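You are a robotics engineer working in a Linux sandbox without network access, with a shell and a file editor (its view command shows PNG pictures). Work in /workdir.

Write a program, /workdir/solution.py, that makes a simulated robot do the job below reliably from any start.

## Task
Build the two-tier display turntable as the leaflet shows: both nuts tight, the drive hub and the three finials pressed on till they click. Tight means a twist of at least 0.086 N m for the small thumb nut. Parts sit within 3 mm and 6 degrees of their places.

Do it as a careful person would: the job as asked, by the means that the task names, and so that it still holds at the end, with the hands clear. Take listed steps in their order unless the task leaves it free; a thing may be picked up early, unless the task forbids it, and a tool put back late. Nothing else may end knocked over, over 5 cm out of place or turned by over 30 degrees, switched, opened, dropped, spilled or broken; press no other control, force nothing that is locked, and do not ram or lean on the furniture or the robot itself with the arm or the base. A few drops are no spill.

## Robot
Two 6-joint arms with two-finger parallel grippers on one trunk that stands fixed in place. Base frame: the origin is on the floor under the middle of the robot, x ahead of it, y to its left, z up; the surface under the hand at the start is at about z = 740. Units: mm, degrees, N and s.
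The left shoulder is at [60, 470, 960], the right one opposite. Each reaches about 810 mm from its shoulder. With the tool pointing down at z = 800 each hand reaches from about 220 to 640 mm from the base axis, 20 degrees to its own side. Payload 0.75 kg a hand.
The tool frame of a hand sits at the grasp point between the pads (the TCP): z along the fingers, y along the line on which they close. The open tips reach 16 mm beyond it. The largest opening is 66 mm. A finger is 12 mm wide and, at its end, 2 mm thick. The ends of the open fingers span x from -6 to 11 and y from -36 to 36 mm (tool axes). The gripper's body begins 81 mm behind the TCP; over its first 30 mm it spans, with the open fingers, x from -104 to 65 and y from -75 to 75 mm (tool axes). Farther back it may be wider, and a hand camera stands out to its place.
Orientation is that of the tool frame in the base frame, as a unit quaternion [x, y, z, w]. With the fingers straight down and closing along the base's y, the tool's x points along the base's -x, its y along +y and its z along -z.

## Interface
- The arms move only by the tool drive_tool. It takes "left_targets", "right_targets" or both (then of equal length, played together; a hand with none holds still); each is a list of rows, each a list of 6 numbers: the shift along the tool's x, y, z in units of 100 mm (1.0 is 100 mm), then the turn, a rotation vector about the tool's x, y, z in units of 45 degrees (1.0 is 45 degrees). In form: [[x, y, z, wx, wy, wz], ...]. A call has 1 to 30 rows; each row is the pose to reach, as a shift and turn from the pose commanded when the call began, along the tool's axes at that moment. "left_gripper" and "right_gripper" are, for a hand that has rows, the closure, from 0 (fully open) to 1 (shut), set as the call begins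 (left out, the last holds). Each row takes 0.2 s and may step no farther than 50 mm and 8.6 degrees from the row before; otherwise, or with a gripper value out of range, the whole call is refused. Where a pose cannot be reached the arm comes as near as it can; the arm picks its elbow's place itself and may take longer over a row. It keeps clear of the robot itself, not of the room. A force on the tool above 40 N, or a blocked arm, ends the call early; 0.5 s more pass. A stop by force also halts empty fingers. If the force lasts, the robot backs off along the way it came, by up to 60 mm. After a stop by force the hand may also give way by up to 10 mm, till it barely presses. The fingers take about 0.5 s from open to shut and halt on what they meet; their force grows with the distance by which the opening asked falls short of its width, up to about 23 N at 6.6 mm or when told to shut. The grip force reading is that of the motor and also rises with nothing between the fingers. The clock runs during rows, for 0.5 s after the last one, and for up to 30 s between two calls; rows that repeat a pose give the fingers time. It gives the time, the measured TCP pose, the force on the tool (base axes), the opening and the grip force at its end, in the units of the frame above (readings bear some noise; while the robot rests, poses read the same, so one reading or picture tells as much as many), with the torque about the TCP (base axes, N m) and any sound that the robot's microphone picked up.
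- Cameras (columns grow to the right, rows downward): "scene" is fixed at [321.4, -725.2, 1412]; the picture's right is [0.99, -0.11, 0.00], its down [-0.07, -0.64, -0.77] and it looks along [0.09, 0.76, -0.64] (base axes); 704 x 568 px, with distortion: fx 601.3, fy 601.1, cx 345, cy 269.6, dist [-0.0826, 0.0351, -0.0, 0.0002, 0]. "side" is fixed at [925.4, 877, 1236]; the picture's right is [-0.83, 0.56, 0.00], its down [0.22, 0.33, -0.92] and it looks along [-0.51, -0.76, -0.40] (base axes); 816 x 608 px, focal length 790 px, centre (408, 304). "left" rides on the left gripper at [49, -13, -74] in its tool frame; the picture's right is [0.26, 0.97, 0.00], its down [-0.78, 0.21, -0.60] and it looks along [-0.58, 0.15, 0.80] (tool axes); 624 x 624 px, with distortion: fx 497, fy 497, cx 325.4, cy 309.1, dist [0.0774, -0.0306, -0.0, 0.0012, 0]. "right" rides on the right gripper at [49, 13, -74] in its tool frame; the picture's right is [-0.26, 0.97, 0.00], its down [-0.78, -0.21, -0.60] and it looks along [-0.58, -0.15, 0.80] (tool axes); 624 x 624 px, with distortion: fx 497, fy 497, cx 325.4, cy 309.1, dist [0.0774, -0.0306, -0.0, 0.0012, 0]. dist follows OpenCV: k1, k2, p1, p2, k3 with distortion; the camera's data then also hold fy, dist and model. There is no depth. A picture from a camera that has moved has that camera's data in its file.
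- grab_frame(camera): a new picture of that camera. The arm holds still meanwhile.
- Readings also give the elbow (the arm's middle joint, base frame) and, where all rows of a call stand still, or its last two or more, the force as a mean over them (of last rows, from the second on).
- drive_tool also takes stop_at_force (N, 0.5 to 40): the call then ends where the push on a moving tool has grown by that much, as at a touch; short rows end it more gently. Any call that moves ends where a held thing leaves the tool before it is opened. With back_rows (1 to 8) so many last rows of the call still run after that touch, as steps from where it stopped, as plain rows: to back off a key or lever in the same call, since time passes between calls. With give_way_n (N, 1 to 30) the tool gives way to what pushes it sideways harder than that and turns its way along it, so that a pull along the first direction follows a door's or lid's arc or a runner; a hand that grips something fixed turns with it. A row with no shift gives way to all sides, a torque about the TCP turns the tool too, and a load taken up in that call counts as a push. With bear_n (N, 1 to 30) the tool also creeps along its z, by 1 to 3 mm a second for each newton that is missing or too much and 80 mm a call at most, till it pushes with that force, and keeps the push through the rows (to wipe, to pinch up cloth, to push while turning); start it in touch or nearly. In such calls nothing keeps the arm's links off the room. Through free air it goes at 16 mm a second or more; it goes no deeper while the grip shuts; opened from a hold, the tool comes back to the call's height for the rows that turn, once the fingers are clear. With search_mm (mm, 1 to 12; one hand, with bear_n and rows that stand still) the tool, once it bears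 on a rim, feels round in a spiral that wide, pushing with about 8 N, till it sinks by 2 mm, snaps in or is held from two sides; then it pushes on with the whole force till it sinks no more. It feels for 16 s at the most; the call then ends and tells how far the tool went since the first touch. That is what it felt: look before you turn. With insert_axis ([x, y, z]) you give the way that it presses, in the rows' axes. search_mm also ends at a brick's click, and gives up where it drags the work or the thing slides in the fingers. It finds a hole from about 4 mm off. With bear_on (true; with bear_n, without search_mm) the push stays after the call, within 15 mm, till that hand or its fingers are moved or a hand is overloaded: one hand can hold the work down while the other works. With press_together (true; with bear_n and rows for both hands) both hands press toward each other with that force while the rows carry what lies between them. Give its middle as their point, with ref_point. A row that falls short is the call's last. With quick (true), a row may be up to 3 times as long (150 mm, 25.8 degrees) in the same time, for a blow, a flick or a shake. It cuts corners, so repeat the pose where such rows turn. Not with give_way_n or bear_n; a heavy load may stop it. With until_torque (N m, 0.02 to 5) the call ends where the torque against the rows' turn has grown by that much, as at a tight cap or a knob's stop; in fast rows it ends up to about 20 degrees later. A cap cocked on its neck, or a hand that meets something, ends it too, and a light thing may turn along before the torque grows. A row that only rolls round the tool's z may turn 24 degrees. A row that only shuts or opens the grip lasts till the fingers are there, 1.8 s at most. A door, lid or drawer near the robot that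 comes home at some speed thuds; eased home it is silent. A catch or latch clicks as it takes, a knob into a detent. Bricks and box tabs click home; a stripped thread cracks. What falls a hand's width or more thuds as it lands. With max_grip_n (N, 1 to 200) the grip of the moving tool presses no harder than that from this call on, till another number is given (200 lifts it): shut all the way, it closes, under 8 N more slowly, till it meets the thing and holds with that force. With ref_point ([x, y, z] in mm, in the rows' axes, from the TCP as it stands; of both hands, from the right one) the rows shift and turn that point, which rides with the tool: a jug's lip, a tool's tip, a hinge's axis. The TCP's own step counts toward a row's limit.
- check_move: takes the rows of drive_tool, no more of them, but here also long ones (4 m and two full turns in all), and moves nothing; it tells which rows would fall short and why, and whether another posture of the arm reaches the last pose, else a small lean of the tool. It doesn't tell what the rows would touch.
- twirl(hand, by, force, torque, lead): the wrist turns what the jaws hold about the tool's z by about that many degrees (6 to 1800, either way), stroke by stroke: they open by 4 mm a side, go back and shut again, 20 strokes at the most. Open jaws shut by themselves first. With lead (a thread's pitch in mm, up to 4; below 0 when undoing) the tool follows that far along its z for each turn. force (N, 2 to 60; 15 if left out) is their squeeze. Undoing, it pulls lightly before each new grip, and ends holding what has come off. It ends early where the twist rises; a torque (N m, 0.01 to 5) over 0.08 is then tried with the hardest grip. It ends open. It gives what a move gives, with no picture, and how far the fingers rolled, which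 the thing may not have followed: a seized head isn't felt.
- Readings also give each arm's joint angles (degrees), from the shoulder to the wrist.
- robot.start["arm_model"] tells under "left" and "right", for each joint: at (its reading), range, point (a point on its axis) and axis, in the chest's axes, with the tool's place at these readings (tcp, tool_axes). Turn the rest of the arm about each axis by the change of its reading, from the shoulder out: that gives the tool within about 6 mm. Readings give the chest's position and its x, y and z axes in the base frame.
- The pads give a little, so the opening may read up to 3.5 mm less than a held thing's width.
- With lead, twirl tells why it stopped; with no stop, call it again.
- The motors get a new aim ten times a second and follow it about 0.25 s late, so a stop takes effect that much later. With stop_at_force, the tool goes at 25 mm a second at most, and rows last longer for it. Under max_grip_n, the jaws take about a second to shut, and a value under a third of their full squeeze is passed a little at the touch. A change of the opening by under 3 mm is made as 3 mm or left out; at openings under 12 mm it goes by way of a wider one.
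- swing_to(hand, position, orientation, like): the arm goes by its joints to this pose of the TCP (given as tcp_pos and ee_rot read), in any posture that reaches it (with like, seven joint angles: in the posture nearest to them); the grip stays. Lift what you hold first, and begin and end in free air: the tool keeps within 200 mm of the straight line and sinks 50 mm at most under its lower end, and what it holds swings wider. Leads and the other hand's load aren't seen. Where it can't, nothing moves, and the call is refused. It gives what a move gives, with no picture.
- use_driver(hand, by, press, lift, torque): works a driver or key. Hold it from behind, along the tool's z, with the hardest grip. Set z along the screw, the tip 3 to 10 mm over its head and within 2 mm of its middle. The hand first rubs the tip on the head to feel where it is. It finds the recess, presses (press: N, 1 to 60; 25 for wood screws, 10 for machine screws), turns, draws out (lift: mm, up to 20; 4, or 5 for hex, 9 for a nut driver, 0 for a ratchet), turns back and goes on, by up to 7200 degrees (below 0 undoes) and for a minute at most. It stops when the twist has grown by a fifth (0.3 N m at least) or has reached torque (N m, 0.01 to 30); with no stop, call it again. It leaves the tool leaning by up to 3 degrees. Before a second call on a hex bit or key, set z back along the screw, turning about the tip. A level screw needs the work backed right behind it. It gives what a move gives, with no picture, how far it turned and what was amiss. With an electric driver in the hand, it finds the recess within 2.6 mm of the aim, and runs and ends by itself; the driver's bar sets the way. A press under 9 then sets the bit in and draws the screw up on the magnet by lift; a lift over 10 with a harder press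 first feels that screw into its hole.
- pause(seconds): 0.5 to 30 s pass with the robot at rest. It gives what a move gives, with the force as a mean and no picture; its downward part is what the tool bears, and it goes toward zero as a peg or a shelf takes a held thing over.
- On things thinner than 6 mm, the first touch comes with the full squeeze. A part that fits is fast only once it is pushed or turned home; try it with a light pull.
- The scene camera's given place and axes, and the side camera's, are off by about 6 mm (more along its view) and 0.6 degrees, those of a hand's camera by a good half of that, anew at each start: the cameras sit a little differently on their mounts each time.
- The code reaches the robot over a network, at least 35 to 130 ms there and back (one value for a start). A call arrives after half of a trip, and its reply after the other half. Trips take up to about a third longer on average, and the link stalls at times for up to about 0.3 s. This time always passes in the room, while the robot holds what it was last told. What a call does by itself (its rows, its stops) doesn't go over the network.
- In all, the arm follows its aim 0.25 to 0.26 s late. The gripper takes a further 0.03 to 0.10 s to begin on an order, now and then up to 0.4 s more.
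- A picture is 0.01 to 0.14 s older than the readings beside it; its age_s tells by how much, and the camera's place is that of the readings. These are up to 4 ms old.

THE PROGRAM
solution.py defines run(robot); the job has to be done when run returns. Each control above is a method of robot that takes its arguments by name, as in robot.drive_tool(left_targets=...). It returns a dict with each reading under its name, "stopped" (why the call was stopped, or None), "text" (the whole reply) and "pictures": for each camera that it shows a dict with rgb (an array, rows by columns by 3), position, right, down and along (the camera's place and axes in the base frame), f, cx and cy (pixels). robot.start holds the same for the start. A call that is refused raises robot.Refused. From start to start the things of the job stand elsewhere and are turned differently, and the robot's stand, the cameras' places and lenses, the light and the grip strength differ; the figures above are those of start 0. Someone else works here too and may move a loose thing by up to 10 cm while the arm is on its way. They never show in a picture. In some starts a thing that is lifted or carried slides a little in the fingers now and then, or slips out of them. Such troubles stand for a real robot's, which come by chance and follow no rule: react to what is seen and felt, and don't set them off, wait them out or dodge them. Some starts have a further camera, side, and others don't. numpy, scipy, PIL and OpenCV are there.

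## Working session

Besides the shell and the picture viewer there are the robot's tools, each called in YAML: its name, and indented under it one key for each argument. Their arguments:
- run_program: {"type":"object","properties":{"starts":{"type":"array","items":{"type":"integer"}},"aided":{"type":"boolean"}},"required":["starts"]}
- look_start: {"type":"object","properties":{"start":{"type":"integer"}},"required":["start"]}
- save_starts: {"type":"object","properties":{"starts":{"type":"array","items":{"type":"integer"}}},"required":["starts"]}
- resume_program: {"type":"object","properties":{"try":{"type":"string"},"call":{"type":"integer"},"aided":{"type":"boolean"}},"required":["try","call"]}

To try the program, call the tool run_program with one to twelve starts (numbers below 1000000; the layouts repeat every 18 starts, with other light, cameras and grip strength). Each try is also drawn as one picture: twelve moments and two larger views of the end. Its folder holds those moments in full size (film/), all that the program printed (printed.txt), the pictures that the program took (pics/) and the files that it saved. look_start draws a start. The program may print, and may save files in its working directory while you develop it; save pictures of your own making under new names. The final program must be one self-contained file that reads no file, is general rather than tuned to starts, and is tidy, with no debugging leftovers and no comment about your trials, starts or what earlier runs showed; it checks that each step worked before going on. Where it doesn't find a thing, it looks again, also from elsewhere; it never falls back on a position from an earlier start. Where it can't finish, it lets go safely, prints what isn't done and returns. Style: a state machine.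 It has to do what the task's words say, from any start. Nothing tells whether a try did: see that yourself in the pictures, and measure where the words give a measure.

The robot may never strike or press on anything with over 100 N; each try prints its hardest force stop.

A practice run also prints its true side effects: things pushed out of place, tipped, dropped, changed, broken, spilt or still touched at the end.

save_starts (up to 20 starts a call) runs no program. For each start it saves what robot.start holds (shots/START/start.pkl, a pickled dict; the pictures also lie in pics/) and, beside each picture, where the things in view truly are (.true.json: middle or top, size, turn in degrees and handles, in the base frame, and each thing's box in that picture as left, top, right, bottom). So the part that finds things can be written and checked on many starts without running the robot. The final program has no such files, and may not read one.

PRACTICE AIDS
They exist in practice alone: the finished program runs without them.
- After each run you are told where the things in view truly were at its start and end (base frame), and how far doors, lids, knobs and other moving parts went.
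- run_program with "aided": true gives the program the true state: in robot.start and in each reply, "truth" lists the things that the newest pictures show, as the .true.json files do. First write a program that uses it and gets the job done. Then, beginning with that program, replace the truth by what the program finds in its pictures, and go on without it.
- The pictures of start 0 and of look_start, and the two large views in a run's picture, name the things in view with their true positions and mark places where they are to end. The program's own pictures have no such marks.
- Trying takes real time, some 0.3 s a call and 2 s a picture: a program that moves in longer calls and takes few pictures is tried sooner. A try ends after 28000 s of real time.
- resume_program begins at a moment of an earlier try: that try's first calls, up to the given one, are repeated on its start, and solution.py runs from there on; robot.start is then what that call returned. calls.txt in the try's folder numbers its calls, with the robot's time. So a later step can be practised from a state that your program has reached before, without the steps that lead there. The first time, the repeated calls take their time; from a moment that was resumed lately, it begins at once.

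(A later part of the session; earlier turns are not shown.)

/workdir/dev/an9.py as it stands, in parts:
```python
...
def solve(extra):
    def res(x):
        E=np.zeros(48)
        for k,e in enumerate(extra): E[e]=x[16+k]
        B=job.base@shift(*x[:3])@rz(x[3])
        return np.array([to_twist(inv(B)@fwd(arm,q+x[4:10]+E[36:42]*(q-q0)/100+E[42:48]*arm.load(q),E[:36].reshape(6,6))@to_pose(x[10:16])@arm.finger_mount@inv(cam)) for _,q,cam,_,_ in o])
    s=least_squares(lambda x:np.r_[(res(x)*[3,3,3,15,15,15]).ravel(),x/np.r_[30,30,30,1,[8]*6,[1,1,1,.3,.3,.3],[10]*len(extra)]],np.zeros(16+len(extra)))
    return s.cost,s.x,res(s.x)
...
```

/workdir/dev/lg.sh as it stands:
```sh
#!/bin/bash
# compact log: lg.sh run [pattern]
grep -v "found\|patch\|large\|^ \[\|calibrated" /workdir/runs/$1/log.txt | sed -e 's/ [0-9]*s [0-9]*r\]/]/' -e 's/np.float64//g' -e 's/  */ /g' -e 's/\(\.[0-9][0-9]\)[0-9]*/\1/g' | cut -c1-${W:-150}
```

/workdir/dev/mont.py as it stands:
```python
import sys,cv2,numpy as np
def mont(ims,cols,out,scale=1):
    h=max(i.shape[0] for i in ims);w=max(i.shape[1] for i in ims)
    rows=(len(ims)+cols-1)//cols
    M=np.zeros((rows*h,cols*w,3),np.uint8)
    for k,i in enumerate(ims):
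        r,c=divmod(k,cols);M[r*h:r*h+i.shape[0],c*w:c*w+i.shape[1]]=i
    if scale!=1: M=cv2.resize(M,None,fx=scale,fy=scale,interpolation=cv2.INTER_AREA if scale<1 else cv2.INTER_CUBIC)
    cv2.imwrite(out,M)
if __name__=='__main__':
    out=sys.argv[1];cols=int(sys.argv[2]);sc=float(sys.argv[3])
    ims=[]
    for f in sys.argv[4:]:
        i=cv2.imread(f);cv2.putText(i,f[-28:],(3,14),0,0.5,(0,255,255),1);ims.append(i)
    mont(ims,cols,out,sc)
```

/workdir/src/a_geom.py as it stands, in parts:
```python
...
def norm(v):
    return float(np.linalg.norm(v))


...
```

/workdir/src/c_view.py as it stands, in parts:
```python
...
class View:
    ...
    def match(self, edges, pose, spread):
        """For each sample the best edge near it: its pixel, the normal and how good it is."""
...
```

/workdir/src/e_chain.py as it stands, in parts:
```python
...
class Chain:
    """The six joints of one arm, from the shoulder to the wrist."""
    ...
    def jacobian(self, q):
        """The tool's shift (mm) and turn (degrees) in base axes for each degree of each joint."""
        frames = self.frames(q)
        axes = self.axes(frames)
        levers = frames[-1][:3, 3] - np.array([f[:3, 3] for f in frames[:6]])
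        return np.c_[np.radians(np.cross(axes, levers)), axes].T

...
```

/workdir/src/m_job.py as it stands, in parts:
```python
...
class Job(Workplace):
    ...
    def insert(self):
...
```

run_program:
  starts: [1,5,8]

```text
start 1: the program crashed; ended at 145 s after 74 calls; force stops 0; side effects: sp motor is still touched; picture: runs/019_start1/film.png
truly, at the start (base frame, mm): green gear motor middle [310.0, 14.0, 767.0], turned 179.0 degrees; roller bracket middle [357.0, 77.0, 766.0], turned 162.0 degrees; orange roller middle [365.0, -65.0, 762.0], turned 6.0 degrees; roller bracket middle [295.0, 329.0, 766.0], turned -164.0 degrees; orange roller middle [365.0, -123.0, 762.0], turned 6.0 degrees; roller bracket middle [296.0, 425.0, 766.0], turned -82.0 degrees; orange roller middle [365.0, -181.0, 762.0], turned 6.0 degrees; roller bracket middle [344.0, 252.0, 766.0], turned -143.0 degrees; orange roller middle [365.0, -239.0, 762.0], turned 6.0 degrees; black platter middle [517.0, 432.0, 767.0], turned -13.0 degrees; pillar middle [505.0, -60.0, 788.0], turned -90.0 degrees; pillar middle [505.0, -110.0, 788.0], turned -90.0 degrees; pillar middle [505.0, -160.0, 788.0], turned -90.0 degrees; white upper tier middle [595.0, -220.0, 771.0], turned -90.0 degrees; small thumb nut middle [436.0, -326.0, 755.0], turned -45.0 degrees; small thumb nut middle [543.0, -317.0, 755.0], turned -23.0 degrees
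truly, at the end (base frame, mm): green gear motor middle [309.0, 15.0, 797.0], turned 179.0 degrees; roller bracket middle [357.0, 77.0, 766.0], turned 162.0 degrees; orange roller middle [365.0, -65.0, 762.0], turned 6.0 degrees; roller bracket middle [295.0, 329.0, 766.0], turned -164.0 degrees; orange roller middle [365.0, -123.0, 762.0], turned 6.0 degrees; roller bracket middle [296.0, 425.0, 766.0], turned -82.0 degrees; orange roller middle [365.0, -181.0, 762.0], turned 6.0 degrees; roller bracket middle [344.0, 252.0, 766.0], turned -143.0 degrees; orange roller middle [365.0, -239.0, 762.0], turned 6.0 degrees; black platter middle [517.0, 432.0, 767.0], turned -13.0 degrees; pillar middle [505.0, -60.0, 788.0], turned -90.0 degrees; pillar middle [505.0, -110.0, 788.0], turned -90.0 degrees; pillar middle [505.0, -160.0, 788.0], turned -90.0 degrees; white upper tier middle [595.0, -220.0, 771.0], turned -90.0 degrees; small thumb nut middle [436.0, -326.0, 755.0], turned -45.0 degrees; small thumb nut middle [543.0, -317.0, 755.0], turned -23.0 degrees
Traceback (most recent call last):
  File "solution.py", line 8, in run
    while state: state=state()
                       ~~~~~^^
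  File "/workdir/src/m_job.py", line 103, in carry
    self.travel(arm, shift(z=move.slot.entry + 14) @ goal @ inv(move.held), carried=move)
                     ~~~~~~~~~~~~~~~~~~~~~~~~~~~~~~^~~~~~
ValueError: matmul: Input operand 1 does not have enough dimensions (has 0, gufunc core with signature (n?,k),(k,m?)->(n?,m?) requires 1)

start 5: the program crashed; ended at 391 s after 285 calls; force stops 1, the hardest at 40 N; side effects: sp roller3 is still touched; picture: runs/019_start5/film.png
truly, at the start (base frame, mm): green gear motor middle [658.0, 218.0, 767.0], turned -109.0 degrees; roller bracket middle [362.0, 123.0, 766.0], turned -180.0 degrees; orange roller middle [365.0, 35.0, 762.0], turned -176.0 degrees; roller bracket middle [361.0, 581.0, 766.0], turned 108.0 degrees; orange roller middle [365.0, -23.0, 762.0], turned -176.0 degrees; roller bracket middle [442.0, 311.0, 766.0], turned -23.0 degrees; orange roller middle [365.0, -81.0, 762.0], turned -176.0 degrees; roller bracket middle [326.0, 432.0, 766.0], turned 150.0 degrees; orange roller middle [365.0, -139.0, 762.0], turned -176.0 degrees; black platter middle [562.0, 517.0, 768.0], turned 34.0 degrees; pillar middle [505.0, 40.0, 788.0], turned -90.0 degrees; pillar middle [505.0, -10.0, 788.0], turned -90.0 degrees; pillar middle [505.0, -60.0, 788.0], turned -90.0 degrees; white upper tier middle [595.0, -120.0, 771.0], turned -90.0 degrees; small thumb nut middle [343.0, 184.0, 755.0], turned 15.0 degrees; small thumb nut middle [358.0, -176.0, 755.0], turned 52.0 degrees
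truly, at the end (base frame, mm): green gear motor middle [487.0, 168.0, 779.0], turned -90.0 degrees; roller bracket middle [438.0, 242.0, 778.0], turned 135.0 degrees; orange roller middle [535.0, 241.0, 791.0], turned 116.0 degrees; roller bracket middle [438.0, 146.0, 778.0], turned 45.0 degrees; orange roller middle [438.0, 146.0, 791.0], turned 135.0 degrees; roller bracket middle [535.0, 241.0, 778.0], turned -135.0 degrees; orange roller middle [534.0, 145.0, 791.0], turned 106.0 degrees; roller bracket middle [535.0, 145.0, 778.0], turned 135.0 degrees; orange roller middle [359.0, -133.0, 764.0], turned 150.0 degrees; black platter middle [562.0, 520.0, 768.0], turned 34.0 degrees; pillar middle [501.0, 43.0, 788.0], turned -90.0 degrees; pillar middle [501.0, -7.0, 788.0], turned -90.0 degrees; pillar middle [500.0, -57.0, 788.0], turned -90.0 degrees; white upper tier middle [590.0, -117.0, 771.0], turned -90.0 degrees; small thumb nut middle [340.0, 188.0, 755.0], turned 15.0 degrees; small thumb nut middle [353.0, -172.0, 755.0], turned 51.0 degrees
Traceback (most recent call last):
  File "solution.py", line 8, in run
    while state: state=state()
                       ~~~~~^^
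  File "/workdir/src/m_job.py", line 96, in grip
    arm.shift_by(30 * UP)
    ~~~~~~~~~~~~^^^^^^^^^
  File "/workdir/src/f_arm.py", line 176, in shift_by
    self.step(shift(*(share * offset)) @ start, share == 1)
    ~~~~~~~~~^^^^^^^^^^^^^^^^^^^^^^^^^^^^^^^^^^^^^^^^^^^^^^
  File "/workdir/src/f_arm.py", line 145, in step
    self.set_aim(q - self.lag(q, np.where(way != 0, way, 0.5 * self.way)))
    ~~~~~~~~~~~~^^^^^^^^^^^^^^^^^^^^^^^^^^^^^^^^^^^^^^^^^^^^^^^^^^^^^^^^^^
  File "/workdir/src/f_arm.py", line 130, in set_aim
    self.take(self.robot.swing_to(hand=self.side, position=pose[:3, 3].tolist(),
    ~~~~~~~~~^^^^^^^^^^^^^^^^^^^^^^^^^^^^^^^^^^^^^^^^^^^^^^^^^^^^^^^^^^^^^^^^^^^
  File "/workdir/src/f_arm.py", line 109, in take
    raise Stopped(reply['stopped'])
f_arm.Stopped: stopped (left hand): the force on the tool passed its limit at 40 N (the readings are from after the stop); the commanded pose is now the measured one

start 8: the program ran to its end; ended at 349 s after 291 calls; force stops 0; side effects: none; picture: runs/019_start8/film.png
truly, at the start (base frame, mm): green gear motor middle [590.0, 114.0, 767.0], turned -90.0 degrees; roller bracket middle [619.0, 384.0, 766.0], turned 107.0 degrees; orange roller middle [365.0, 135.0, 762.0], turned -170.0 degrees; roller bracket middle [364.0, 335.0, 766.0], turned 81.0 degrees; orange roller middle [365.0, 77.0, 762.0], turned -170.0 degrees; roller bracket middle [372.0, 516.0, 766.0], turned -170.0 degrees; orange roller middle [365.0, 19.0, 762.0], turned -170.0 degrees; roller bracket middle [352.0, 573.0, 766.0], turned -54.0 degrees; orange roller middle [365.0, -39.0, 762.0], turned -170.0 degrees; black platter middle [499.0, 676.0, 765.0], turned 98.0 degrees; pillar middle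 [505.0, 140.0, 788.0], turned -90.0 degrees; pillar middle [505.0, 90.0, 788.0], turned -90.0 degrees; pillar middle [505.0, 40.0, 788.0], turned -90.0 degrees; white upper tier middle [595.0, -20.0, 771.0], turned -90.0 degrees; small thumb nut middle [297.0, 305.0, 755.0], turned -16.0 degrees; small thumb nut middle [366.0, 178.0, 755.0], turned -127.0 degrees
truly, at the end (base frame, mm): green gear motor middle [490.0, 265.0, 779.0], turned -90.0 degrees; roller bracket middle [442.0, 242.0, 778.0], turned 45.0 degrees; orange roller middle [537.0, 338.0, 791.0], turned 66.0 degrees; roller bracket middle [537.0, 338.0, 778.0], turned 45.0 degrees; orange roller middle [441.0, 242.0, 791.0], turned 72.0 degrees; roller bracket middle [538.0, 242.0, 778.0], turned 135.0 degrees; orange roller middle [538.0, 242.0, 791.0], turned 72.0 degrees; roller bracket middle [442.0, 338.0, 778.0], turned -45.0 degrees; orange roller middle [442.0, 337.0, 791.0], turned 83.0 degrees; black platter middle [499.0, 676.0, 765.0], turned 98.0 degrees; pillar middle [505.0, 140.0, 788.0], turned -90.0 degrees; pillar middle [505.0, 90.0, 788.0], turned -90.0 degrees; pillar middle [505.0, 40.0, 788.0], turned -90.0 degrees; white upper tier middle [595.0, -20.0, 771.0], turned -90.0 degrees; small thumb nut middle [297.0, 305.0, 755.0], turned -16.0 degrees; small thumb nut middle [366.0, 178.0, 755.0], turned -127.0 degrees
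```

View /workdir/start0/pics/000_scene.png

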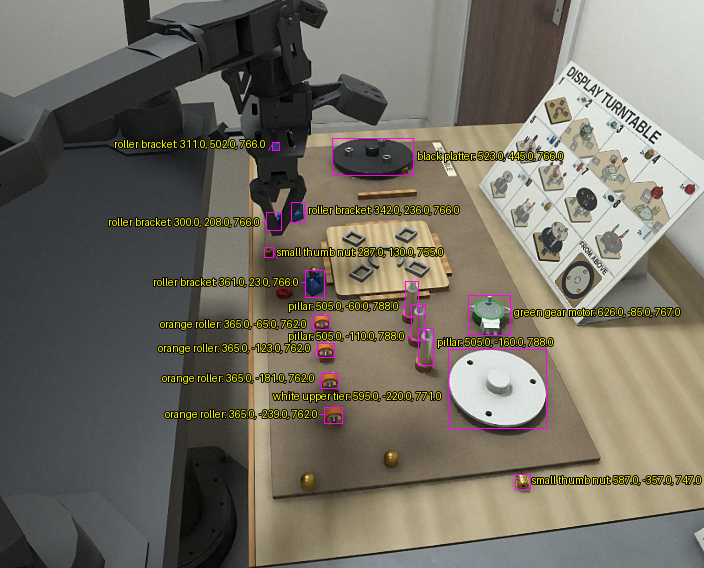

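```bash
cd /workdir && dev/lg.sh 019_start1 | tail -18; echo ------; dev/lg.sh 019_start5 | grep -v "step\|again" | tail -100 | cut -c1-110
```

```text
[63] plan motor [308. 8. 772.] left to [489. 68. 766.] True costs 0.4 1.2 tilt 5
[65] relocate motor 0.57 333 [ 0.18 0.35 0.53 0.28 -0.16 0.1 ]
[67] step 32.0 [34.42 1.37]
[68] step 24 [24.47 0.51]
[70] grip at [-0.44 0.82]
[71] gripped 48.1 49.3
[74] lifted 48.1 [ 0.45 0.28 30.1 ]
------
[67] relocate motor 0.63 299 [-0.62 -0.45 0.36 0.29 0.4 0.17]
[71] grip at [0.37 1.26]
[72] gripped 48.4 49.3
[75] lifted 48.4 [ 1.21 -1.26 33.11]
[77] held 0.76 [ 0.8 -0.22 0.32 -0.33 0.15 0.54]
[77] anchor base 0.8 233 [-0.16 0.35 -0. -0.01 -0.01 -0.03]
[81] entered [7.72 0.47] 7.5
[82] inserted [0.58 0.5 ]
[89] anchor base 0.76 455 [-0.21 0.42 -0.06 -0.06 -0. -0.09]
[89] relocate motor 0.65 252 [ 0.48 -0.43 -0.23 0.06 -0.08 -0.06]
[89] check (0.65, 0.11) [ 0.04 -0.51 0.39 0.12 0.01 0.02]
[89] plan bracket [325. 428. 765.] left to [536. 138. 759.] True costs 0.1 1.1 tilt 5
[91] relocate bracket 0.73 298 [-0.1 -0.29 0.05 0.13 0.01 0.05]
[98] grip at [-0.51 1.09]
[99] gripped 17.2 18
[102] lifted 17.2 [ 1.01 1.15 30.64]
[104] held 0.74 [-0.78 0.02 -0.35 -0.06 -0.17 -0.09]
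[104] anchor base 0.75 126 [-0.26 0.32 0.04 -0.01 0.03 -0.17]
[111] entered [6.99 1.64] 4.0
[112] inserted [6.26 1.17]
[119] anchor base 0.77 141 [ 0.03 -0.06 -0.48 -0.02 -0.02 -0.09]
[119] relocate bracket 0.58 254 [ 0.05 -0.18 -6.58 -0.1 -0.04 0.36]
[119] check (0.64, 0.44) [ 0.68 0.33 0.14 0.06 -0.43 0.1 ]
[119] plan bracket [360. 119. 765.] left to [440. 234. 759.] True costs 0.1 0.1 tilt 5
[121] relocate bracket 0.69 246 [0.04 0.26 0.4 0.11 0. 0.23]
[126] grip at [-0.24 0.95]
[127] gripped 17.2 18
[130] lifted 17.2 [-0.64 -0.57 30.26]
[132] held 0.74 [-0.52 -1.04 -0.2 -0.03 0.06 0.08]
[132] anchor base 0.8 251 [ 0.09 0.05 0.41 0.03 0.07 -0.05]
[136] entered [4.55 0.54] 4.0
[137] inserted [-0.48 0.66]
[144] anchor base 0.82 277 [ 0.19 -0.09 0.16 0.02 0.06 -0.03]
[144] relocate bracket 0.61 205 [ 0.1 0.41 -0.09 0.12 -0.44 -0.04]
[144] check (0.42, 0.59) [-0.05 0.2 -0.31 -0.2 0.54 -0.13]
[144] plan bracket [440. 307. 765.] left to [537. 234. 759.] True costs 0.3 0.0 tilt 0
[146] relocate bracket 0.75 300 [-0.36 -0.2 0.95 -0.12 0.23 0.01]
[155] grip at [0.68 1.06]
[156] gripped 23.2 24
[159] lifted 23.2 [-0.05 -0.13 29.49]
[161] held 0.74 [-0.88 -1.75 0.16 -0.23 0.01 -0.55]
[161] anchor base 0.73 165 [-0.2 -0.1 0.45 0.07 0.08 -0.03]
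[165] entered [4.33 0.39] 4.0
[166] inserted [0.06 0.86]
[173] anchor base 0.71 177 [-0.39 0.39 0.18 0.12 0.13 0.08]
[173] relocate bracket 0.69 235 [ 0.57 -0.45 -0.21 -0.35 -0.13 0.15]
[173] check (0.25, 0.27) [-0.04 -0.3 0.1 -0.25 -0.11 0.01]
[173] plan bracket [361. 578. 763.] left to [440. 138. 760.] True costs 0.0 0.0 tilt 0
[175] relocate bracket 0.77 263 [-0.16 0.59 2.27 0.01 -0.06 -0.16]
[180] grip at [-0.42 0.74]
[181] gripped 23.2 24
[184] lifted 23.2 [-0.06 -0.29 28.97]
[186] held 0.7 [-0.28 -0.59 -0.21 -0.15 0.04 0.17]
[186] anchor base 0.74 194 [-0.68 0.56 0.29 0.13 0.04 0.17]
[190] entered [4.84 0.3 ] 4.0
[191] inserted [0.15 0.26]
[198] anchor base 0.79 225 [-0.7 0.6 0.14 0.07 0.04 0.06]
[198] relocate bracket 0.64 239 [ 0.04 0.28 -0.11 -0.08 0.06 -0.05]
[198] check (0.39, 0.04) [ 0.02 -0.36 0.15 0.04 -0. 0.03]
[198] plan roller [363. -85. 761.] left to [536. 138. 789.] True costs 1.7 0.6 tilt 21
[200] relocate roller 0.76 64 [ 0.05 0.39 -0.05 0.16 1.23 0. ]
[204] grip at [-0.44 1.15]
[205] gripped 22.9 24
[208] lifted 22.9 [-0.15 -0.67 31.51]
[210] held 0.59 [ 0.43 -0.37 -0.86 0.07 0.48 0.27]
[210] anchor base 0.7 132 [-1.68 1.16 -0.13 -0.01 0.06 -0.25]
[214] entered [3.26 0.71] 3.59
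[215] inserted [1.05 0.97]
[222] anchor base 0.76 143 [-1.38 1.28 -0.53 -0.04 0.02 -0.2 ]
[222] relocate roller 0.81 63 [ 0.94 -0.16 -0.83 0.21 0.34 0. ]
[222] check (0.64, 0.39) [-0.45 0.4 0.23 0.23 0.33 0. ]
[222] plan roller [363. -27. 761.] left to [438. 139. 789.] True costs 0.8 0.2 tilt 15
[224] relocate roller 0.79 94 [-0.09 1.75 1.44 -0.28 -0.01 0. ]
[229] grip at [-0.44 1.44]
[230] gripped 22.9 24
[233] lifted 22.9 [ 0.88 -0.49 31.44]
[235] held 0.71 [-0.22 0.03 -0.27 -0. 0.12 0.08]
[235] anchor base 0.82 101 [-1.53 1.45 -0.38 -0.03 0.07 -0.13]
[239] entered [3.61 0.36] 3.59
[240] inserted [1.16 0.31]
[247] anchor base 0.85 136 [-1.66 1.21 -0.73 -0.06 0.08 -0.16]
[247] relocate roller 0.78 80 [ 0.47 -0.69 -0.64 -0.28 0.42 -0. ]
[247] check (1.01, 0.41) [-0.84 -0.57 -0.1 -0.32 0.26 -0. ]
[247] plan roller [363. 31. 761.] left to [535. 235. 788.] True costs 0.0 0.2 tilt 0
[249] relocate roller 0.73 85 [-0.54 1.94 1.19 0.13 0.67 -0. ]
[255] grip at [-0.37 0.76]
[256] gripped 22.9 24
[259] lifted 22.9 [ 0.58 -0.11 30.78]
[262] held 0.7 [-0.29 -0.23 -0.19 -0. 0.48 -0.15]
[262] anchor base 0.87 95 [-1.13 1.21 -0.18 0.04 0. -0.11]
[266] entered [3.16 0.75] 3.59
[267] inserted [0.84 0.63]
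[274] anchor base 0.87 120 [-1.27 1.12 -0.48 0.02 -0. -0.1 ]
[274] relocate roller 0.77 74 [ 0.6 -0.12 -0.02 0.2 -0.01 -0. ]
[274] check (0.70, 0.06) [-0.55 -0.15 -0.41 0.01 0.06 -0. ]
[274] plan roller [ 363. -143. 761.] left to [439. 235. 788.] True costs 5.2 2.2 tilt 33
[276] relocate roller 0.72 79 [ 0.3 1.6 1.21 0.12 -0.01 0. ]
[281] grip at [-0.2 0.78]
[282] gripped 22.9 24
[285] REPLY swing_to stopped (left hand): the force on the tool passed its limit at 40 N (the readings are fro
```

```bash
cd /workdir && dev/lg.sh 019_start8 | grep  "step\|again\|entered\|inserted\|grip at\|plan\|REFUS\|REPLY" | sed -e 's/^\[[0-9]*\]//' | tr '\n' ' ' | sed -e 's/ plan /\nplan /g' | cut -c1-420; tail -12 runs/019_start5/trace.txt | cut -c1-190
```

```text
plan motor [589. 126. 765.] left to [486. 286. 759.] True costs 1.9 2.1 tilt 20  step 32.0 [33.14 1.54]  step 24 [23.98 1.59]  again [23.6 0.19]  grip at [0.18 0.69]  step 20.5 [19.52 1.09]  step 16.5 [16.81 1.06]  step 13.5 [13.93 0.84]  entered [10.64 1.4 ] 7.5  inserted [0.51 0.23] 
plan bracket [345. 582. 762.] left to [437. 347. 759.] True costs 0.0 0.2 tilt 0  step 32.0 [31.8 0.88]  step 24 [24.2 0.51]  grip at [0.35 0.78]  step 17.0 [17.57 0.55]  step 13.0 [13.09 0.59]  step 10.0 [10.48 1.04]  again [9.68 2.13]  again [9.6 0.67]  entered [5.96 0.77] 4.0  inserted [0.1 0.68] 
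plan bracket [365. 525. 763.] left to [535. 253. 759.] True costs 0.0 0.1 tilt 4  step 32.0 [31.76 0.9 ]  step 24 [23.67 0.43]  grip at [0.1 0.4]  step 17.0 [18.51 0.95]  step 13.0 [13.56 0.19]  step 10.0 [9.68 0.62]  entered [4.48 0.46] 4.0  inserted [0.19 0.44] 
plan bracket [359. 343. 764.] left to [533. 349. 758.] True costs 0.0 0.0 tilt 0  step 32.0 [31.28 1.32]  step 24 [23.78 0.6 ]  grip at [-0.9 0.9]  step 17.0 [17.92 1.03]  step 13.0 [13.24 0.58]  step 10.0 [10.53 1.1 ]  again [10.07 1.19]  again [9.28 0.13]  entered [6.82 1.34] 4.0  inserted [0.05 0.18] 
plan bracket [615. 397. 762.] left to [438. 251. 759.] True costs 0.1 0.1 tilt 5  step 32.0 [32.23 0.88]  step 24 [24.95 0.09]  grip at [2.2 2.25]  step 17.0 [16.46 0.34]  step 13.0 [12.14 1.16]  step 10.0 [9.54 0.9 ]  again [10.35 1.21]  again [10.29 0.56]  entered [5.04 0.72] 4.0  inserted [0.05 0.28] 
plan roller [364. 85. 761.] left to [438. 252. 789.] True costs 0.0 0.2 tilt 0  step 32.0 [31.97 1.3 ]  step 22.0 [22.79 1.14]  grip at [0.54 0.22]  step 16.6 [16.34 0.64]  step 12.6 [12.68 0.51]  step 9.6 [10.03 1.01]  again [9.71 0.71]  entered [4.03 0.73] 3.59  inserted [0.65 0.34] 
plan roller [363. 143. 760.] left to [533. 349. 788.] True costs 0.1 0.1 tilt 0  step 32.0 [32.17 0.52]  step 22.0 [21.92 0.69]  grip at [-0.43 0.64]  step 16.6 [16.65 0.71]  step 12.6 [12.34 0.15]  step 9.6 [9.78 0.31]  entered [3.66 0.51] 3.59  inserted [1.24 0.37] 
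plan roller [365. -30. 761.] left to [437. 347. 789.] True costs 1.2 0.0 tilt 15  step 32.0 [32.92 1.41]  step 21.6 [23. 0.11]  grip at [0.02 0.4 ]  step 16.6 [15.45 0.57]  step 12.6 [12.51 0.27]  step 9.6 [9.25 0.28]  entered [3.88 0.53] 3.59  inserted [0.04 0.37] 
plan roller [365. 27. 761.] left to [535. 253. 788.] True costs 0.0 0.0 tilt 0  step 32.0 [33.43 1.23]  step 22.0 [22.24 0.65]  grip at [-0.28 0.6 ]  step 16.6 [17.19 0.72]  step 12.6 [12.84 0.79]  step 9.6 [9.68 0.37]  entered [2.71 0.12] 3.59  inserted [0.75 0.36] 
[272 376.2] l p[537.4 237.7 813.3] q[26.14 45.98 65.82 -2.82 69.62 70.78] lag[ 0.02  2.82  0.65 -0.06 -0.14  0.01] w37.9 F[-4.0, 1.8, -5.9] T[-0.2, -0.23, 0.01]
[273 377.1] l p[536.3 236.9 842.4] q[26.23 43.45 64.72 -2.69 73.13 70.78] lag[-0.15  2.67  0.96 -0.2  -0.44  0.02] w37.9 F[-2.9, 2.9, -6.0] T[-0.06, -0.33, -0.05]
[275 381.6] l p[ 353.  -112.5  802.5] q[ 62.3   52.04  62.97   2.2   33.75 145.02] lag[-0.27  0.48  0.14  0.04 -0.05 -0.14] w37.9 F[3.0, -5.3, 4.4] T[0.36, 0.1, -0.01]
[277 382.6] l p[ 351.6 -116.   794.5] q[ 62.55  53.48  61.69   2.19  33.76 145.21] lag[-0.26  0.23  1.44  0.37 -0.58 -0.23] w37.9 F[-8.5, 17.1, 1.8] T[-0.22, -0.06, 0.04]
[278 383.5] l p[ 353.5 -122.1  786.3] q[ 62.67  55.74  58.83   2.    34.33 145.22] lag[-0.24  0.29  1.33  0.33 -0.48 -0.35] w37.9 F[-8.1, 17.8, 3.0] T[-0.3, -0.08, 0.06]
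[279 384.3] l p[ 353.9 -123.3  786.9] q[ 62.69  55.97  58.26   1.99  34.66 145.2 ] lag[-0.15  0.48  0.87  0.36  0.   -0.41] w37.9 F[-9.2, 17.7, 2.4] T[-0.29, -0.07, 0.02]
[280 385.3] l p[ 358.2 -132.   771.2] q[ 62.72  60.03  53.22   1.82  35.64 145.42] lag[-0.27  0.35  1.15  0.4  -0.32 -0.49] w37.9 F[-8.9, 19.4, 2.6] T[-0.3, -0.1, 0.0]
[281 386.1] l p[ 358.7 -133.8  768.4] q[ 62.78  60.89  52.03   1.67  36.03 145.7 ] lag[-0.22  0.5   0.9   0.29 -0.16 -0.25] w37.9 F[-8.9, 19.5, 2.5] T[-0.28, -0.1, 0.02]
[282 387.8] l p[ 358.5 -133.6  768.4] q[ 62.82  60.89  51.96   1.41  36.24 146.02] lag[-0.18  0.5   0.83  0.02  0.06  0.07] w22.9 F[-9.7, 19.8, 2.8] T[-0.32, -0.09, 0.04]
[283 388.6] l p[ 358.3 -132.8  768.4] q[ 62.85  60.84  51.95   1.11  36.57 146.21] lag[-0.04  2.64  0.08 -0.07 -0.    0.08] w22.9 F[1.2, -0.4, -4.4] T[-0.43, -0.1, 0.06]
[284 389.5] l p[ 357.2 -131.8  768.8] q[ 62.88  60.67  52.03   1.11  37.13 146.21] lag[-0.09  3.85 -0.17  0.06 -0.38 -0.1 ] w22.9 F[10.0, -20.0, -12.4] T[-0.41, -0.15, -0.02]
[285 390.6] l p[ 354.3 -129.5  770.7] q[ 62.98  60.27  52.02   1.2   38.72 146.49] lag[ 0.27  5.59 -0.24 -0.14 -0.87 -0.02] w22.9 F[-3.5, 6.8, -0.1] T[0.24, 0.13, -0.01]
```

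```bash
cd /workdir && ls runs/019_start5/ runs/019_start5/film; python dev/mont.py /tmp/m.jpg 2 0.8 runs/019_start5/dbg/0276_relocate.jpg runs/019_start5/dbg/0113_in.jpg; tail -3 runs/019_start5/calls.txt | cut -c1-300
```

```text
runs/019_start5/:
calls.txt
ck
dbg
film
film.png
log.txt
pics
printed.txt
solution.py
trace.txt
views

runs/019_start5/film:
00_0s.png
01_19s.png
02_43s.png
03_62s.png
04_84s.png
05_105s.png
06_161s.png
07_194s.png
08_235s.png
09_282s.png
10_349s.png
11_391s.png
283 388.6 s swing_to
284 389.5 s swing_to
285 390.6 s swing_to
```

View /tmp/m.jpg

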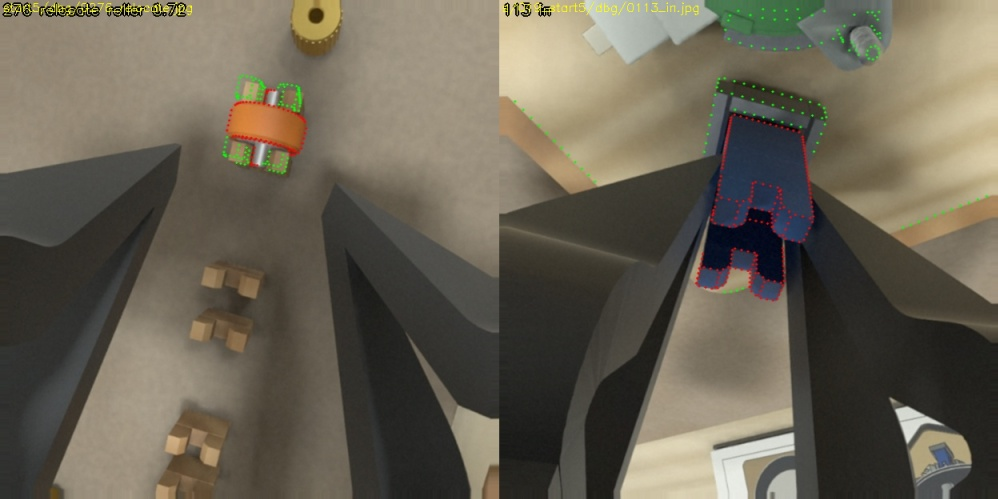

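```bash
cd /workdir && cat > dev/tr.py <<'E'
import re,sys,numpy as np
np.set_printoptions(suppress=True,linewidth=200,precision=2)
def trace(run):
    out={}
    for l in open(f'/workdir/runs/{run}/trace.txt'):
        m=re.match(r'\[(\d+) ([\d.]+)\] (\w) p\[(.*?)\] q\[(.*?)\] lag\[(.*?)\] w([\d.]+) F\[(.*?)\] T\[(.*?)\]',l)
        f=lambda s:np.array(s.replace(',',' ').split(),float)
        out[int(m[1])]=dict(t=float(m[2]),side=m[3],p=f(m[4]),q=f(m[5]),lag=f(m[6]),w=float(m[7]),F=f(m[8]),T=f(m[9]))
    return out
def marks(run,word):
    return [int(l[1:].split()[0]) for l in open(f'/workdir/runs/{run}/log.txt') if word in l]
def brief(T,a,b):
    for k in range(a,b+1):
        if k in T: t=T[k];print(k,t['p'].round(1),'lag',t['lag'].round(1),'w',t['w'],'F',t['F'].round().astype(int))
if __name__=='__main__':
    brief(trace(sys.argv[1]),int(sys.argv[2]),int(sys.argv[3]))
E
python - <<'E'
import sys;sys.path.insert(0,'dev')
from tr import *
for run in ('019_start1','019_start5','019_start8'):
    T=trace(run)
    for n in marks(run,'gripped'):
        if n+3 in T:
            print(run[-1],n,T[n]['q'][1:3].round(),'lag2',[T[n+i]['lag'][1] for i in range(4)],'|F|',[round(np.linalg.norm(T[n+i]['F'])) for i in range(4)],'dp',(T[n+2]['p']-T[n]['p']).round(1),'dt',round(T[n+3]['t']-T[n+2]['t'],1))
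E
```

```text
1 71 [47. 72.] lag2 [np.float64(0.56), np.float64(2.73), np.float64(3.11), np.float64(3.05)] |F| [14, 6, 9, 7] dp [ 1.  -0.3  9.5] dt 0.9
5 72 [66. 42.] lag2 [np.float64(0.71), np.float64(3.13), np.float64(3.7), np.float64(3.48)] |F| [22, 16, 9, 21] dp [-0.2 -0.4  9.1] dt 0.8
5 99 [ 12. 141.] lag2 [np.float64(0.13), np.float64(1.54), np.float64(1.77), np.float64(1.46)] |F| [5, 6, 8, 9] dp [ 1.1 -0.5  9.5] dt 1.0
5 127 [40. 87.] lag2 [np.float64(0.35), np.float64(2.27), np.float64(2.56), np.float64(2.43)] |F| [5, 8, 7, 7] dp [-0.2 -0.3  9.1] dt 0.9
5 156 [ 31. 103.] lag2 [np.float64(0.33), np.float64(1.98), np.float64(2.35), np.float64(2.32)] |F| [9, 6, 6, 8] dp [ 0.3 -0.3  8.9] dt 0.9
5 181 [ 19. 126.] lag2 [np.float64(0.16), np.float64(1.56), np.float64(2.03), np.float64(1.94)] |F| [4, 7, 8, 8] dp [-0.1  0.4  8.3] dt 0.9
5 205 [57. 56.] lag2 [np.float64(0.5), np.float64(2.67), np.float64(3.93), np.float64(3.16)] |F| [20, 10, 15, 8] dp [-1.1  1.   0.7] dt 0.9
5 230 [55. 57.] lag2 [np.float64(0.48), np.float64(2.7), np.float64(3.13), np.float64(2.74)] |F| [20, 5, 9, 5] dp [ 0.1 -0.6  8.4] dt 1.0
5 256 [50. 67.] lag2 [np.float64(0.64), np.float64(2.55), np.float64(2.84), np.float64(2.88)] |F| [11, 6, 5, 8] dp [ 0.8 -0.6 10.6] dt 0.9
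5 282 [61. 52.] lag2 [np.float64(0.5), np.float64(2.64), np.float64(3.85), np.float64(5.59)] |F| [22, 5, 26, 8] dp [-1.3  1.8  0.4] dt 1.1
8 70 [57. 54.] lag2 [np.float64(0.71), np.float64(2.99), np.float64(3.18), np.float64(3.27)] |F| [12, 7, 11, 7] dp [ 1.8 -0.7 12.7] dt 0.8
8 95 [ 17. 130.] lag2 [np.float64(0.12), np.float64(1.69), np.float64(2.08), np.float64(1.97)] |F| [10, 6, 7, 8] dp [ 1.1 -0.2  9. ] dt 0.8
8 122 [ 21. 124.] lag2 [np.float64(0.29), np.float64(1.75), np.float64(2.13), np.float64(1.98)] |F| [10, 5, 8, 8] dp [ 0.7 -0.3  9.4] dt 0.9
8 146 [ 20. 125.] lag2 [np.float64(0.31), np.float64(1.59), np.float64(2.09), np.float64(2.1)] |F| [7, 6, 7, 7] dp [ 0.7 -0.2  8.9] dt 0.8
8 172 [52. 62.] lag2 [np.float64(0.27), np.float64(2.78), np.float64(3.08), np.float64(3.0)] |F| [17, 6, 7, 6] dp [-0.5  0.2  9.3] dt 0.8
8 200 [43. 81.] lag2 [np.float64(0.45), np.float64(2.51), np.float64(2.75), np.float64(2.7)] |F| [15, 6, 7, 6] dp [ 0.5 -0.4 10.6] dt 0.8
8 225 [36. 94.] lag2 [np.float64(0.37), np.float64(2.21), np.float64(2.67), np.float64(2.58)] |F| [8, 5, 7, 6] dp [0.2 0.4 9.4] dt 0.8
8 250 [58. 52.] lag2 [np.float64(0.7), np.float64(2.79), np.float64(3.28), np.float64(3.1)] |F| [17, 10, 15, 7] dp [-0.3 -0.7 10.1] dt 0.8
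8 274 [52. 62.] lag2 [np.float64(0.76), np.float64(2.66), np.float64(2.95), np.float64(2.92)] |F| [12, 5, 8, 6] dp [ 0.8 -0.7 10.2] dt 0.8
```

```bash
cd /workdir && cat src/e_chain.py && export OMP_NUM_THREADS=1 && python - <<'E'
import sys;sys.path[:0]=['dev','src']
from tr import *
from e_chain import *
ch=Chain('left')
for run in ('019_start5','019_start8'):
    T=trace(run);X=[];Y=[];Y3=[]
    calls={int(l.split()[0]):l.split()[-1] for l in open(f'runs/{run}/calls.txt') if l[0].isdigit()}
    for k in T:
        if k-1 in T and T[k]['side']=='l' and calls.get(k)=='swing_to' and calls.get(k-1)=='swing_to':
            tau=[]
            for t in (T[k-1],T[k]):
                J=ch.jacobian(t['q']).copy();J[:3]*=180/np.pi/1000
                tau.append(J.T@np.r_[t['F'],t['T']])
            X.append(np.radians(T[k]['lag']-T[k-1]['lag']));Y.append(tau[1]-tau[0])
    X=np.array(X);Y=np.array(Y)
    K=np.linalg.lstsq(X,Y,rcond=None)[0]
    print(len(X));print(K.T.round(0));print('res',(Y-X@K).std(0),'of',Y.std(0))
E
```

```text
from d_parts import *  # dev

# ---------------------------------------------------------------------------
# Kinematics of the two arms
# ---------------------------------------------------------------------------

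UPPER_ARM, FOREARM, WRIST_TO_TCP, UPPER_ARM_KINK = 305.94, 300.0, 199.7, 11.31
JOINT_LOW = np.array([-170.0, -100.0, 31.0, -100.0, 12.0, -170.0])
JOINT_HIGH = np.array([170.0, 67.0, 160.0, 100.0, 123.0, 170.0])
FLANGE = ry(-90) @ TOOL_DOWN @ shift(z=WRIST_TO_TCP)


class Chain:
    """The six joints of one arm, from the shoulder to the wrist."""

    def __init__(self, side):
        self.sign = -1 if side == 'left' else 1
        self.shoulder = np.array([60.0, -470.0 * self.sign, 960.0])

    def frames(self, q):
        """The pose of each joint after its turn, then that of the tool."""
        q = np.transpose(q)
        waist = shift(*self.shoulder) @ rz(self.sign * q[0])
        upper = waist @ ry(q[1] + UPPER_ARM_KINK)
        fore = upper @ shift(z=UPPER_ARM) @ ry(q[2] - UPPER_ARM_KINK - 90)
        roll = fore @ shift(FOREARM) @ rx(self.sign * q[3])
        pitch = roll @ ry(q[4])
        twist = pitch @ rx(self.sign * q[5])
        return waist, upper, fore, roll, pitch, twist, twist @ FLANGE

    def forward(self, q):
        return self.frames(q)[-1]

    def inverse(self, poses):
        """Joint angles for a tool pose, or for an array of them."""
        wrist = poses[..., :3, 3] - WRIST_TO_TCP * poses[..., :3, 2] - self.shoulder
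        bearing = np.arctan2(wrist[..., 1], wrist[..., 0])
        slope = np.arctan2(np.hypot(wrist[..., 0], wrist[..., 1]), wrist[..., 2])
        d = np.clip(np.linalg.norm(wrist, axis=-1), 50, UPPER_ARM + FOREARM - 0.1)
        upper = slope - np.arccos((UPPER_ARM**2 + d**2 - FOREARM**2) / (2 * UPPER_ARM * d))
        fore = slope + np.arccos((FOREARM**2 + d**2 - UPPER_ARM**2) / (2 * FOREARM * d))
        c, s = np.cos(bearing), np.sin(bearing)
        x = np.stack([c * np.sin(fore), s * np.sin(fore), np.cos(fore)], -1)
        y = np.stack([-s, c, 0 * c], -1)
        hand = np.stack([x, y, np.cross(x, y)], -2) @ poses[..., :3, :3] @ FLANGE[:3, :3].T
        q = np.stack([self.sign * bearing, upper, fore - upper,
                      self.sign * np.arctan2(hand[..., 1, 0], -hand[..., 2, 0]),
                      np.arccos(np.clip(hand[..., 0, 0], -1, 1)),
                      self.sign * np.arctan2(hand[..., 0, 1], hand[..., 0, 2])], -1)
        return np.degrees(q) + [0, -UPPER_ARM_KINK, UPPER_ARM_KINK, 0, 0, 0]

    def axes(self, frames):
        columns = ((2, self.sign), (1, 1), (1, 1), (0, self.sign), (1, 1), (0, self.sign))
        return np.array([f[:3, i] * sign for f, (i, sign) in zip(frames, columns)])

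    def jacobian(self, q):
        """The tool's shift (mm) and turn (degrees) in base axes for each degree of each joint."""
        frames = self.frames(q)
        axes = self.axes(frames)
        levers = frames[-1][:3, 3] - np.array([f[:3, 3] for f in frames[:6]])
        return np.c_[np.radians(np.cross(axes, levers)), axes].T

    def load(self, q, payload=0.0):
        """The torque (N m) that gravity puts on each joint."""
        frames = self.frames(q)
        axes, origins = self.axes(frames), np.array([f[:3, 3] for f in frames[:6]])
        torque = np.zeros(6)
        for mass, link, centre in ((0.8, 1, (0, 0, 214)), (0.75, 2, (180, 0, 0)), (0.8, 6, (0, 0, -115)),
                                   (payload, 6, (0, 0, 15))):
            moments = np.cross(apply(frames[link], centre) - origins, -UP * mass * 0.00981)
            torque += (moments * axes).sum(1) * (np.arange(6) <= link)
        return torqueTraceback (most recent call last):
  File "<stdin>", line 8, in <module>
TypeError: 'NoneType' object is not iterable
```

```bash
cd /workdir && export OMP_NUM_THREADS=1 && sed -i 's/^        f=lambda/        if not m: continue\n        f=lambda/' dev/tr.py && cat > dev/k1.py <<'E'
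import sys;sys.path[:0]=['dev','src']
from e_chain import *
import tr
ch=Chain('left')
for run in ('019_start5','019_start8'):
    T=tr.trace(run);X=[];Y=[];Y3=[]
    calls={int(l.split()[0]):l.split()[-1] for l in open(f'runs/{run}/calls.txt') if l[0].isdigit()}
    for k in T:
        if k-1 in T and T[k]['side']=='l' and calls.get(k)=='swing_to' and calls.get(k-1)=='swing_to' and k!=285:
            tau=[]
            for t in (T[k-1],T[k]):
                J=ch.jacobian(t['q']).copy();J[:3]*=180/np.pi/1000
                tau.append(J.T@np.r_[t['F'],t['T']])
            X.append(np.radians(T[k]['lag']-T[k-1]['lag']));Y.append(tau[1]-tau[0])
    X=np.array(X);Y=np.array(Y)
    K=np.linalg.lstsq(X,Y,rcond=None)[0]
    print(len(X));print(K.T.round(0));print('res',(Y-X@K).std(0),'of',Y.std(0))
E
python dev/k1.py
```

```text
101
[[ 72.   9. -17.  -3.   2.  -7.]
 [ 20.  88. 201.  53.  67.  30.]
 [ 23.  18. 355.  96. 182.  41.]
 [ 34.   1.   3.  23.   0.  11.]
 [  9. -29. 197.  63. 118.  36.]
 [  3.  -0.  -1.   5.  -1.   3.]]
res [0.44 0.87 1.28 0.14 0.75 0.04] of [0.52 1.84 2.81 0.17 1.64 0.05]
102
[[125.  -4.  -4.  18.  -4. -11.]
 [ 69. 102. 160. -12.  78. -35.]
 [111.  46. 301.   1. 183. -39.]
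 [ 35.  -4.  -0.  22.  -3.   1.]
 [ 39.  -7. 159.  -9. 115. -18.]
 [ -2.  -2.  -1.  10.  -1.   4.]]
res [0.36 0.65 1.12 0.13 0.62 0.05] of [0.45 1.29 2.08 0.16 1.12 0.06]
```

```bash
cd /workdir && export OMP_NUM_THREADS=1 && cat > dev/k2.py <<'E'
import sys;sys.path[:0]=['dev','src']
from e_chain import *
import tr
ch=Chain('left')
D=[]
for run in ('019_start5','019_start8'):
    T=tr.trace(run)
    calls={int(l.split()[0]):l.split()[-1] for l in open(f'runs/{run}/calls.txt') if l[0].isdigit()}
    for k in T:
        if k-1 in T and T[k]['side']=='l' and calls.get(k)=='swing_to' and calls.get(k-1)=='swing_to' and k!=285:
            J=ch.jacobian(T[k]['q']).copy();J[:3]*=180/np.pi/1000
            D.append((J,np.radians(T[k]['lag']-T[k-1]['lag']),T[k]['F']-T[k-1]['F'],T[k]['T']-T[k-1]['T']))
def test(name,M):
    A=np.concatenate([M(J)[:3]*d for J,d,F,T in D]);b=np.concatenate([F for J,d,F,T in D])
    k=np.linalg.lstsq(A,b,rcond=None)[0]
    print(name,k.round(),'resF',(b-A@k).std().round(2),'of',b.std().round(2),end=' ')
    if len(M(D[0][0]))==6:
        A=np.concatenate([M(J)[3:]*d for J,d,F,T in D]);b=np.concatenate([T for J,d,F,T in D]);k=np.linalg.lstsq(A,b,rcond=None)[0]
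        print('T:',k.round(),(b-A@k).std().round(3),b.std().round(3),end='')
    print()
test('pos',lambda J:np.linalg.pinv(J[:3].T))
test('pos3',lambda J:np.c_[np.linalg.inv(J[:3,:3].T),np.zeros((3,3))])
for lam in (0,1e-3,3e-3,1e-2):
  for L in (1,0.1):
    W=np.diag([1,1,1,L,L,L]);test(f'full {lam} {L}',lambda J:W@np.linalg.solve(W@J@J.T@W+lam*np.eye(6),W@J))
E
python dev/k2.py
```

```text
pos [ 96. 100. 386.  58. 200.  -0.] resF 2.69 of 4.51 
pos3 [ 74.  68. 160.   0.   0.   0.] resF 3.32 of 4.51 
full 0 1 [  90.   42.  125.   38. -105.  -24.] resF 3.0 of 4.51 T: [  4. -12.  -1.   4.  12.  -2.] 0.112 0.132
full 0 0.1 [  90.   42.  125.   38. -105.  -24.] resF 3.0 of 4.51 T: [  4. -12.  -1.   4.  12.  -2.] 0.112 0.132
full 0.001 1 [  91.   49.  136.   34. -106.  -22.] resF 2.96 of 4.51 T: [  3. -14.  -1.   4.  12.  -2.] 0.112 0.132
full 0.001 0.1 [ 97.  66. 162.   3. -78. -28.] resF 3.04 of 4.51 T: [  1. -22.  -1.   8.  17.  -2.] 0.111 0.132
full 0.003 1 [  92.   60.  157.   28. -107.  -21.] resF 2.93 of 4.51 T: [  3. -17.  -1.   5.  13.  -2.] 0.111 0.132
full 0.003 0.1 [105.  85. 218.  13.  74. -32.] resF 3.0 of 4.51 T: [ -2. -38.  -1.  12.  26.  -1.] 0.111 0.132
full 0.01 1 [ 99.  89. 220.  12. -99. -19.] resF 2.91 of 4.51 T: [  4. -26.  -1.   5.  15.  -2.] 0.111 0.132
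full 0.01 0.1 [113. 110. 349.  30. 233. -33.] resF 2.76 of 4.51 T: [ -8. -91.  -6.  23.  54.   4.] 0.111 0.132
```

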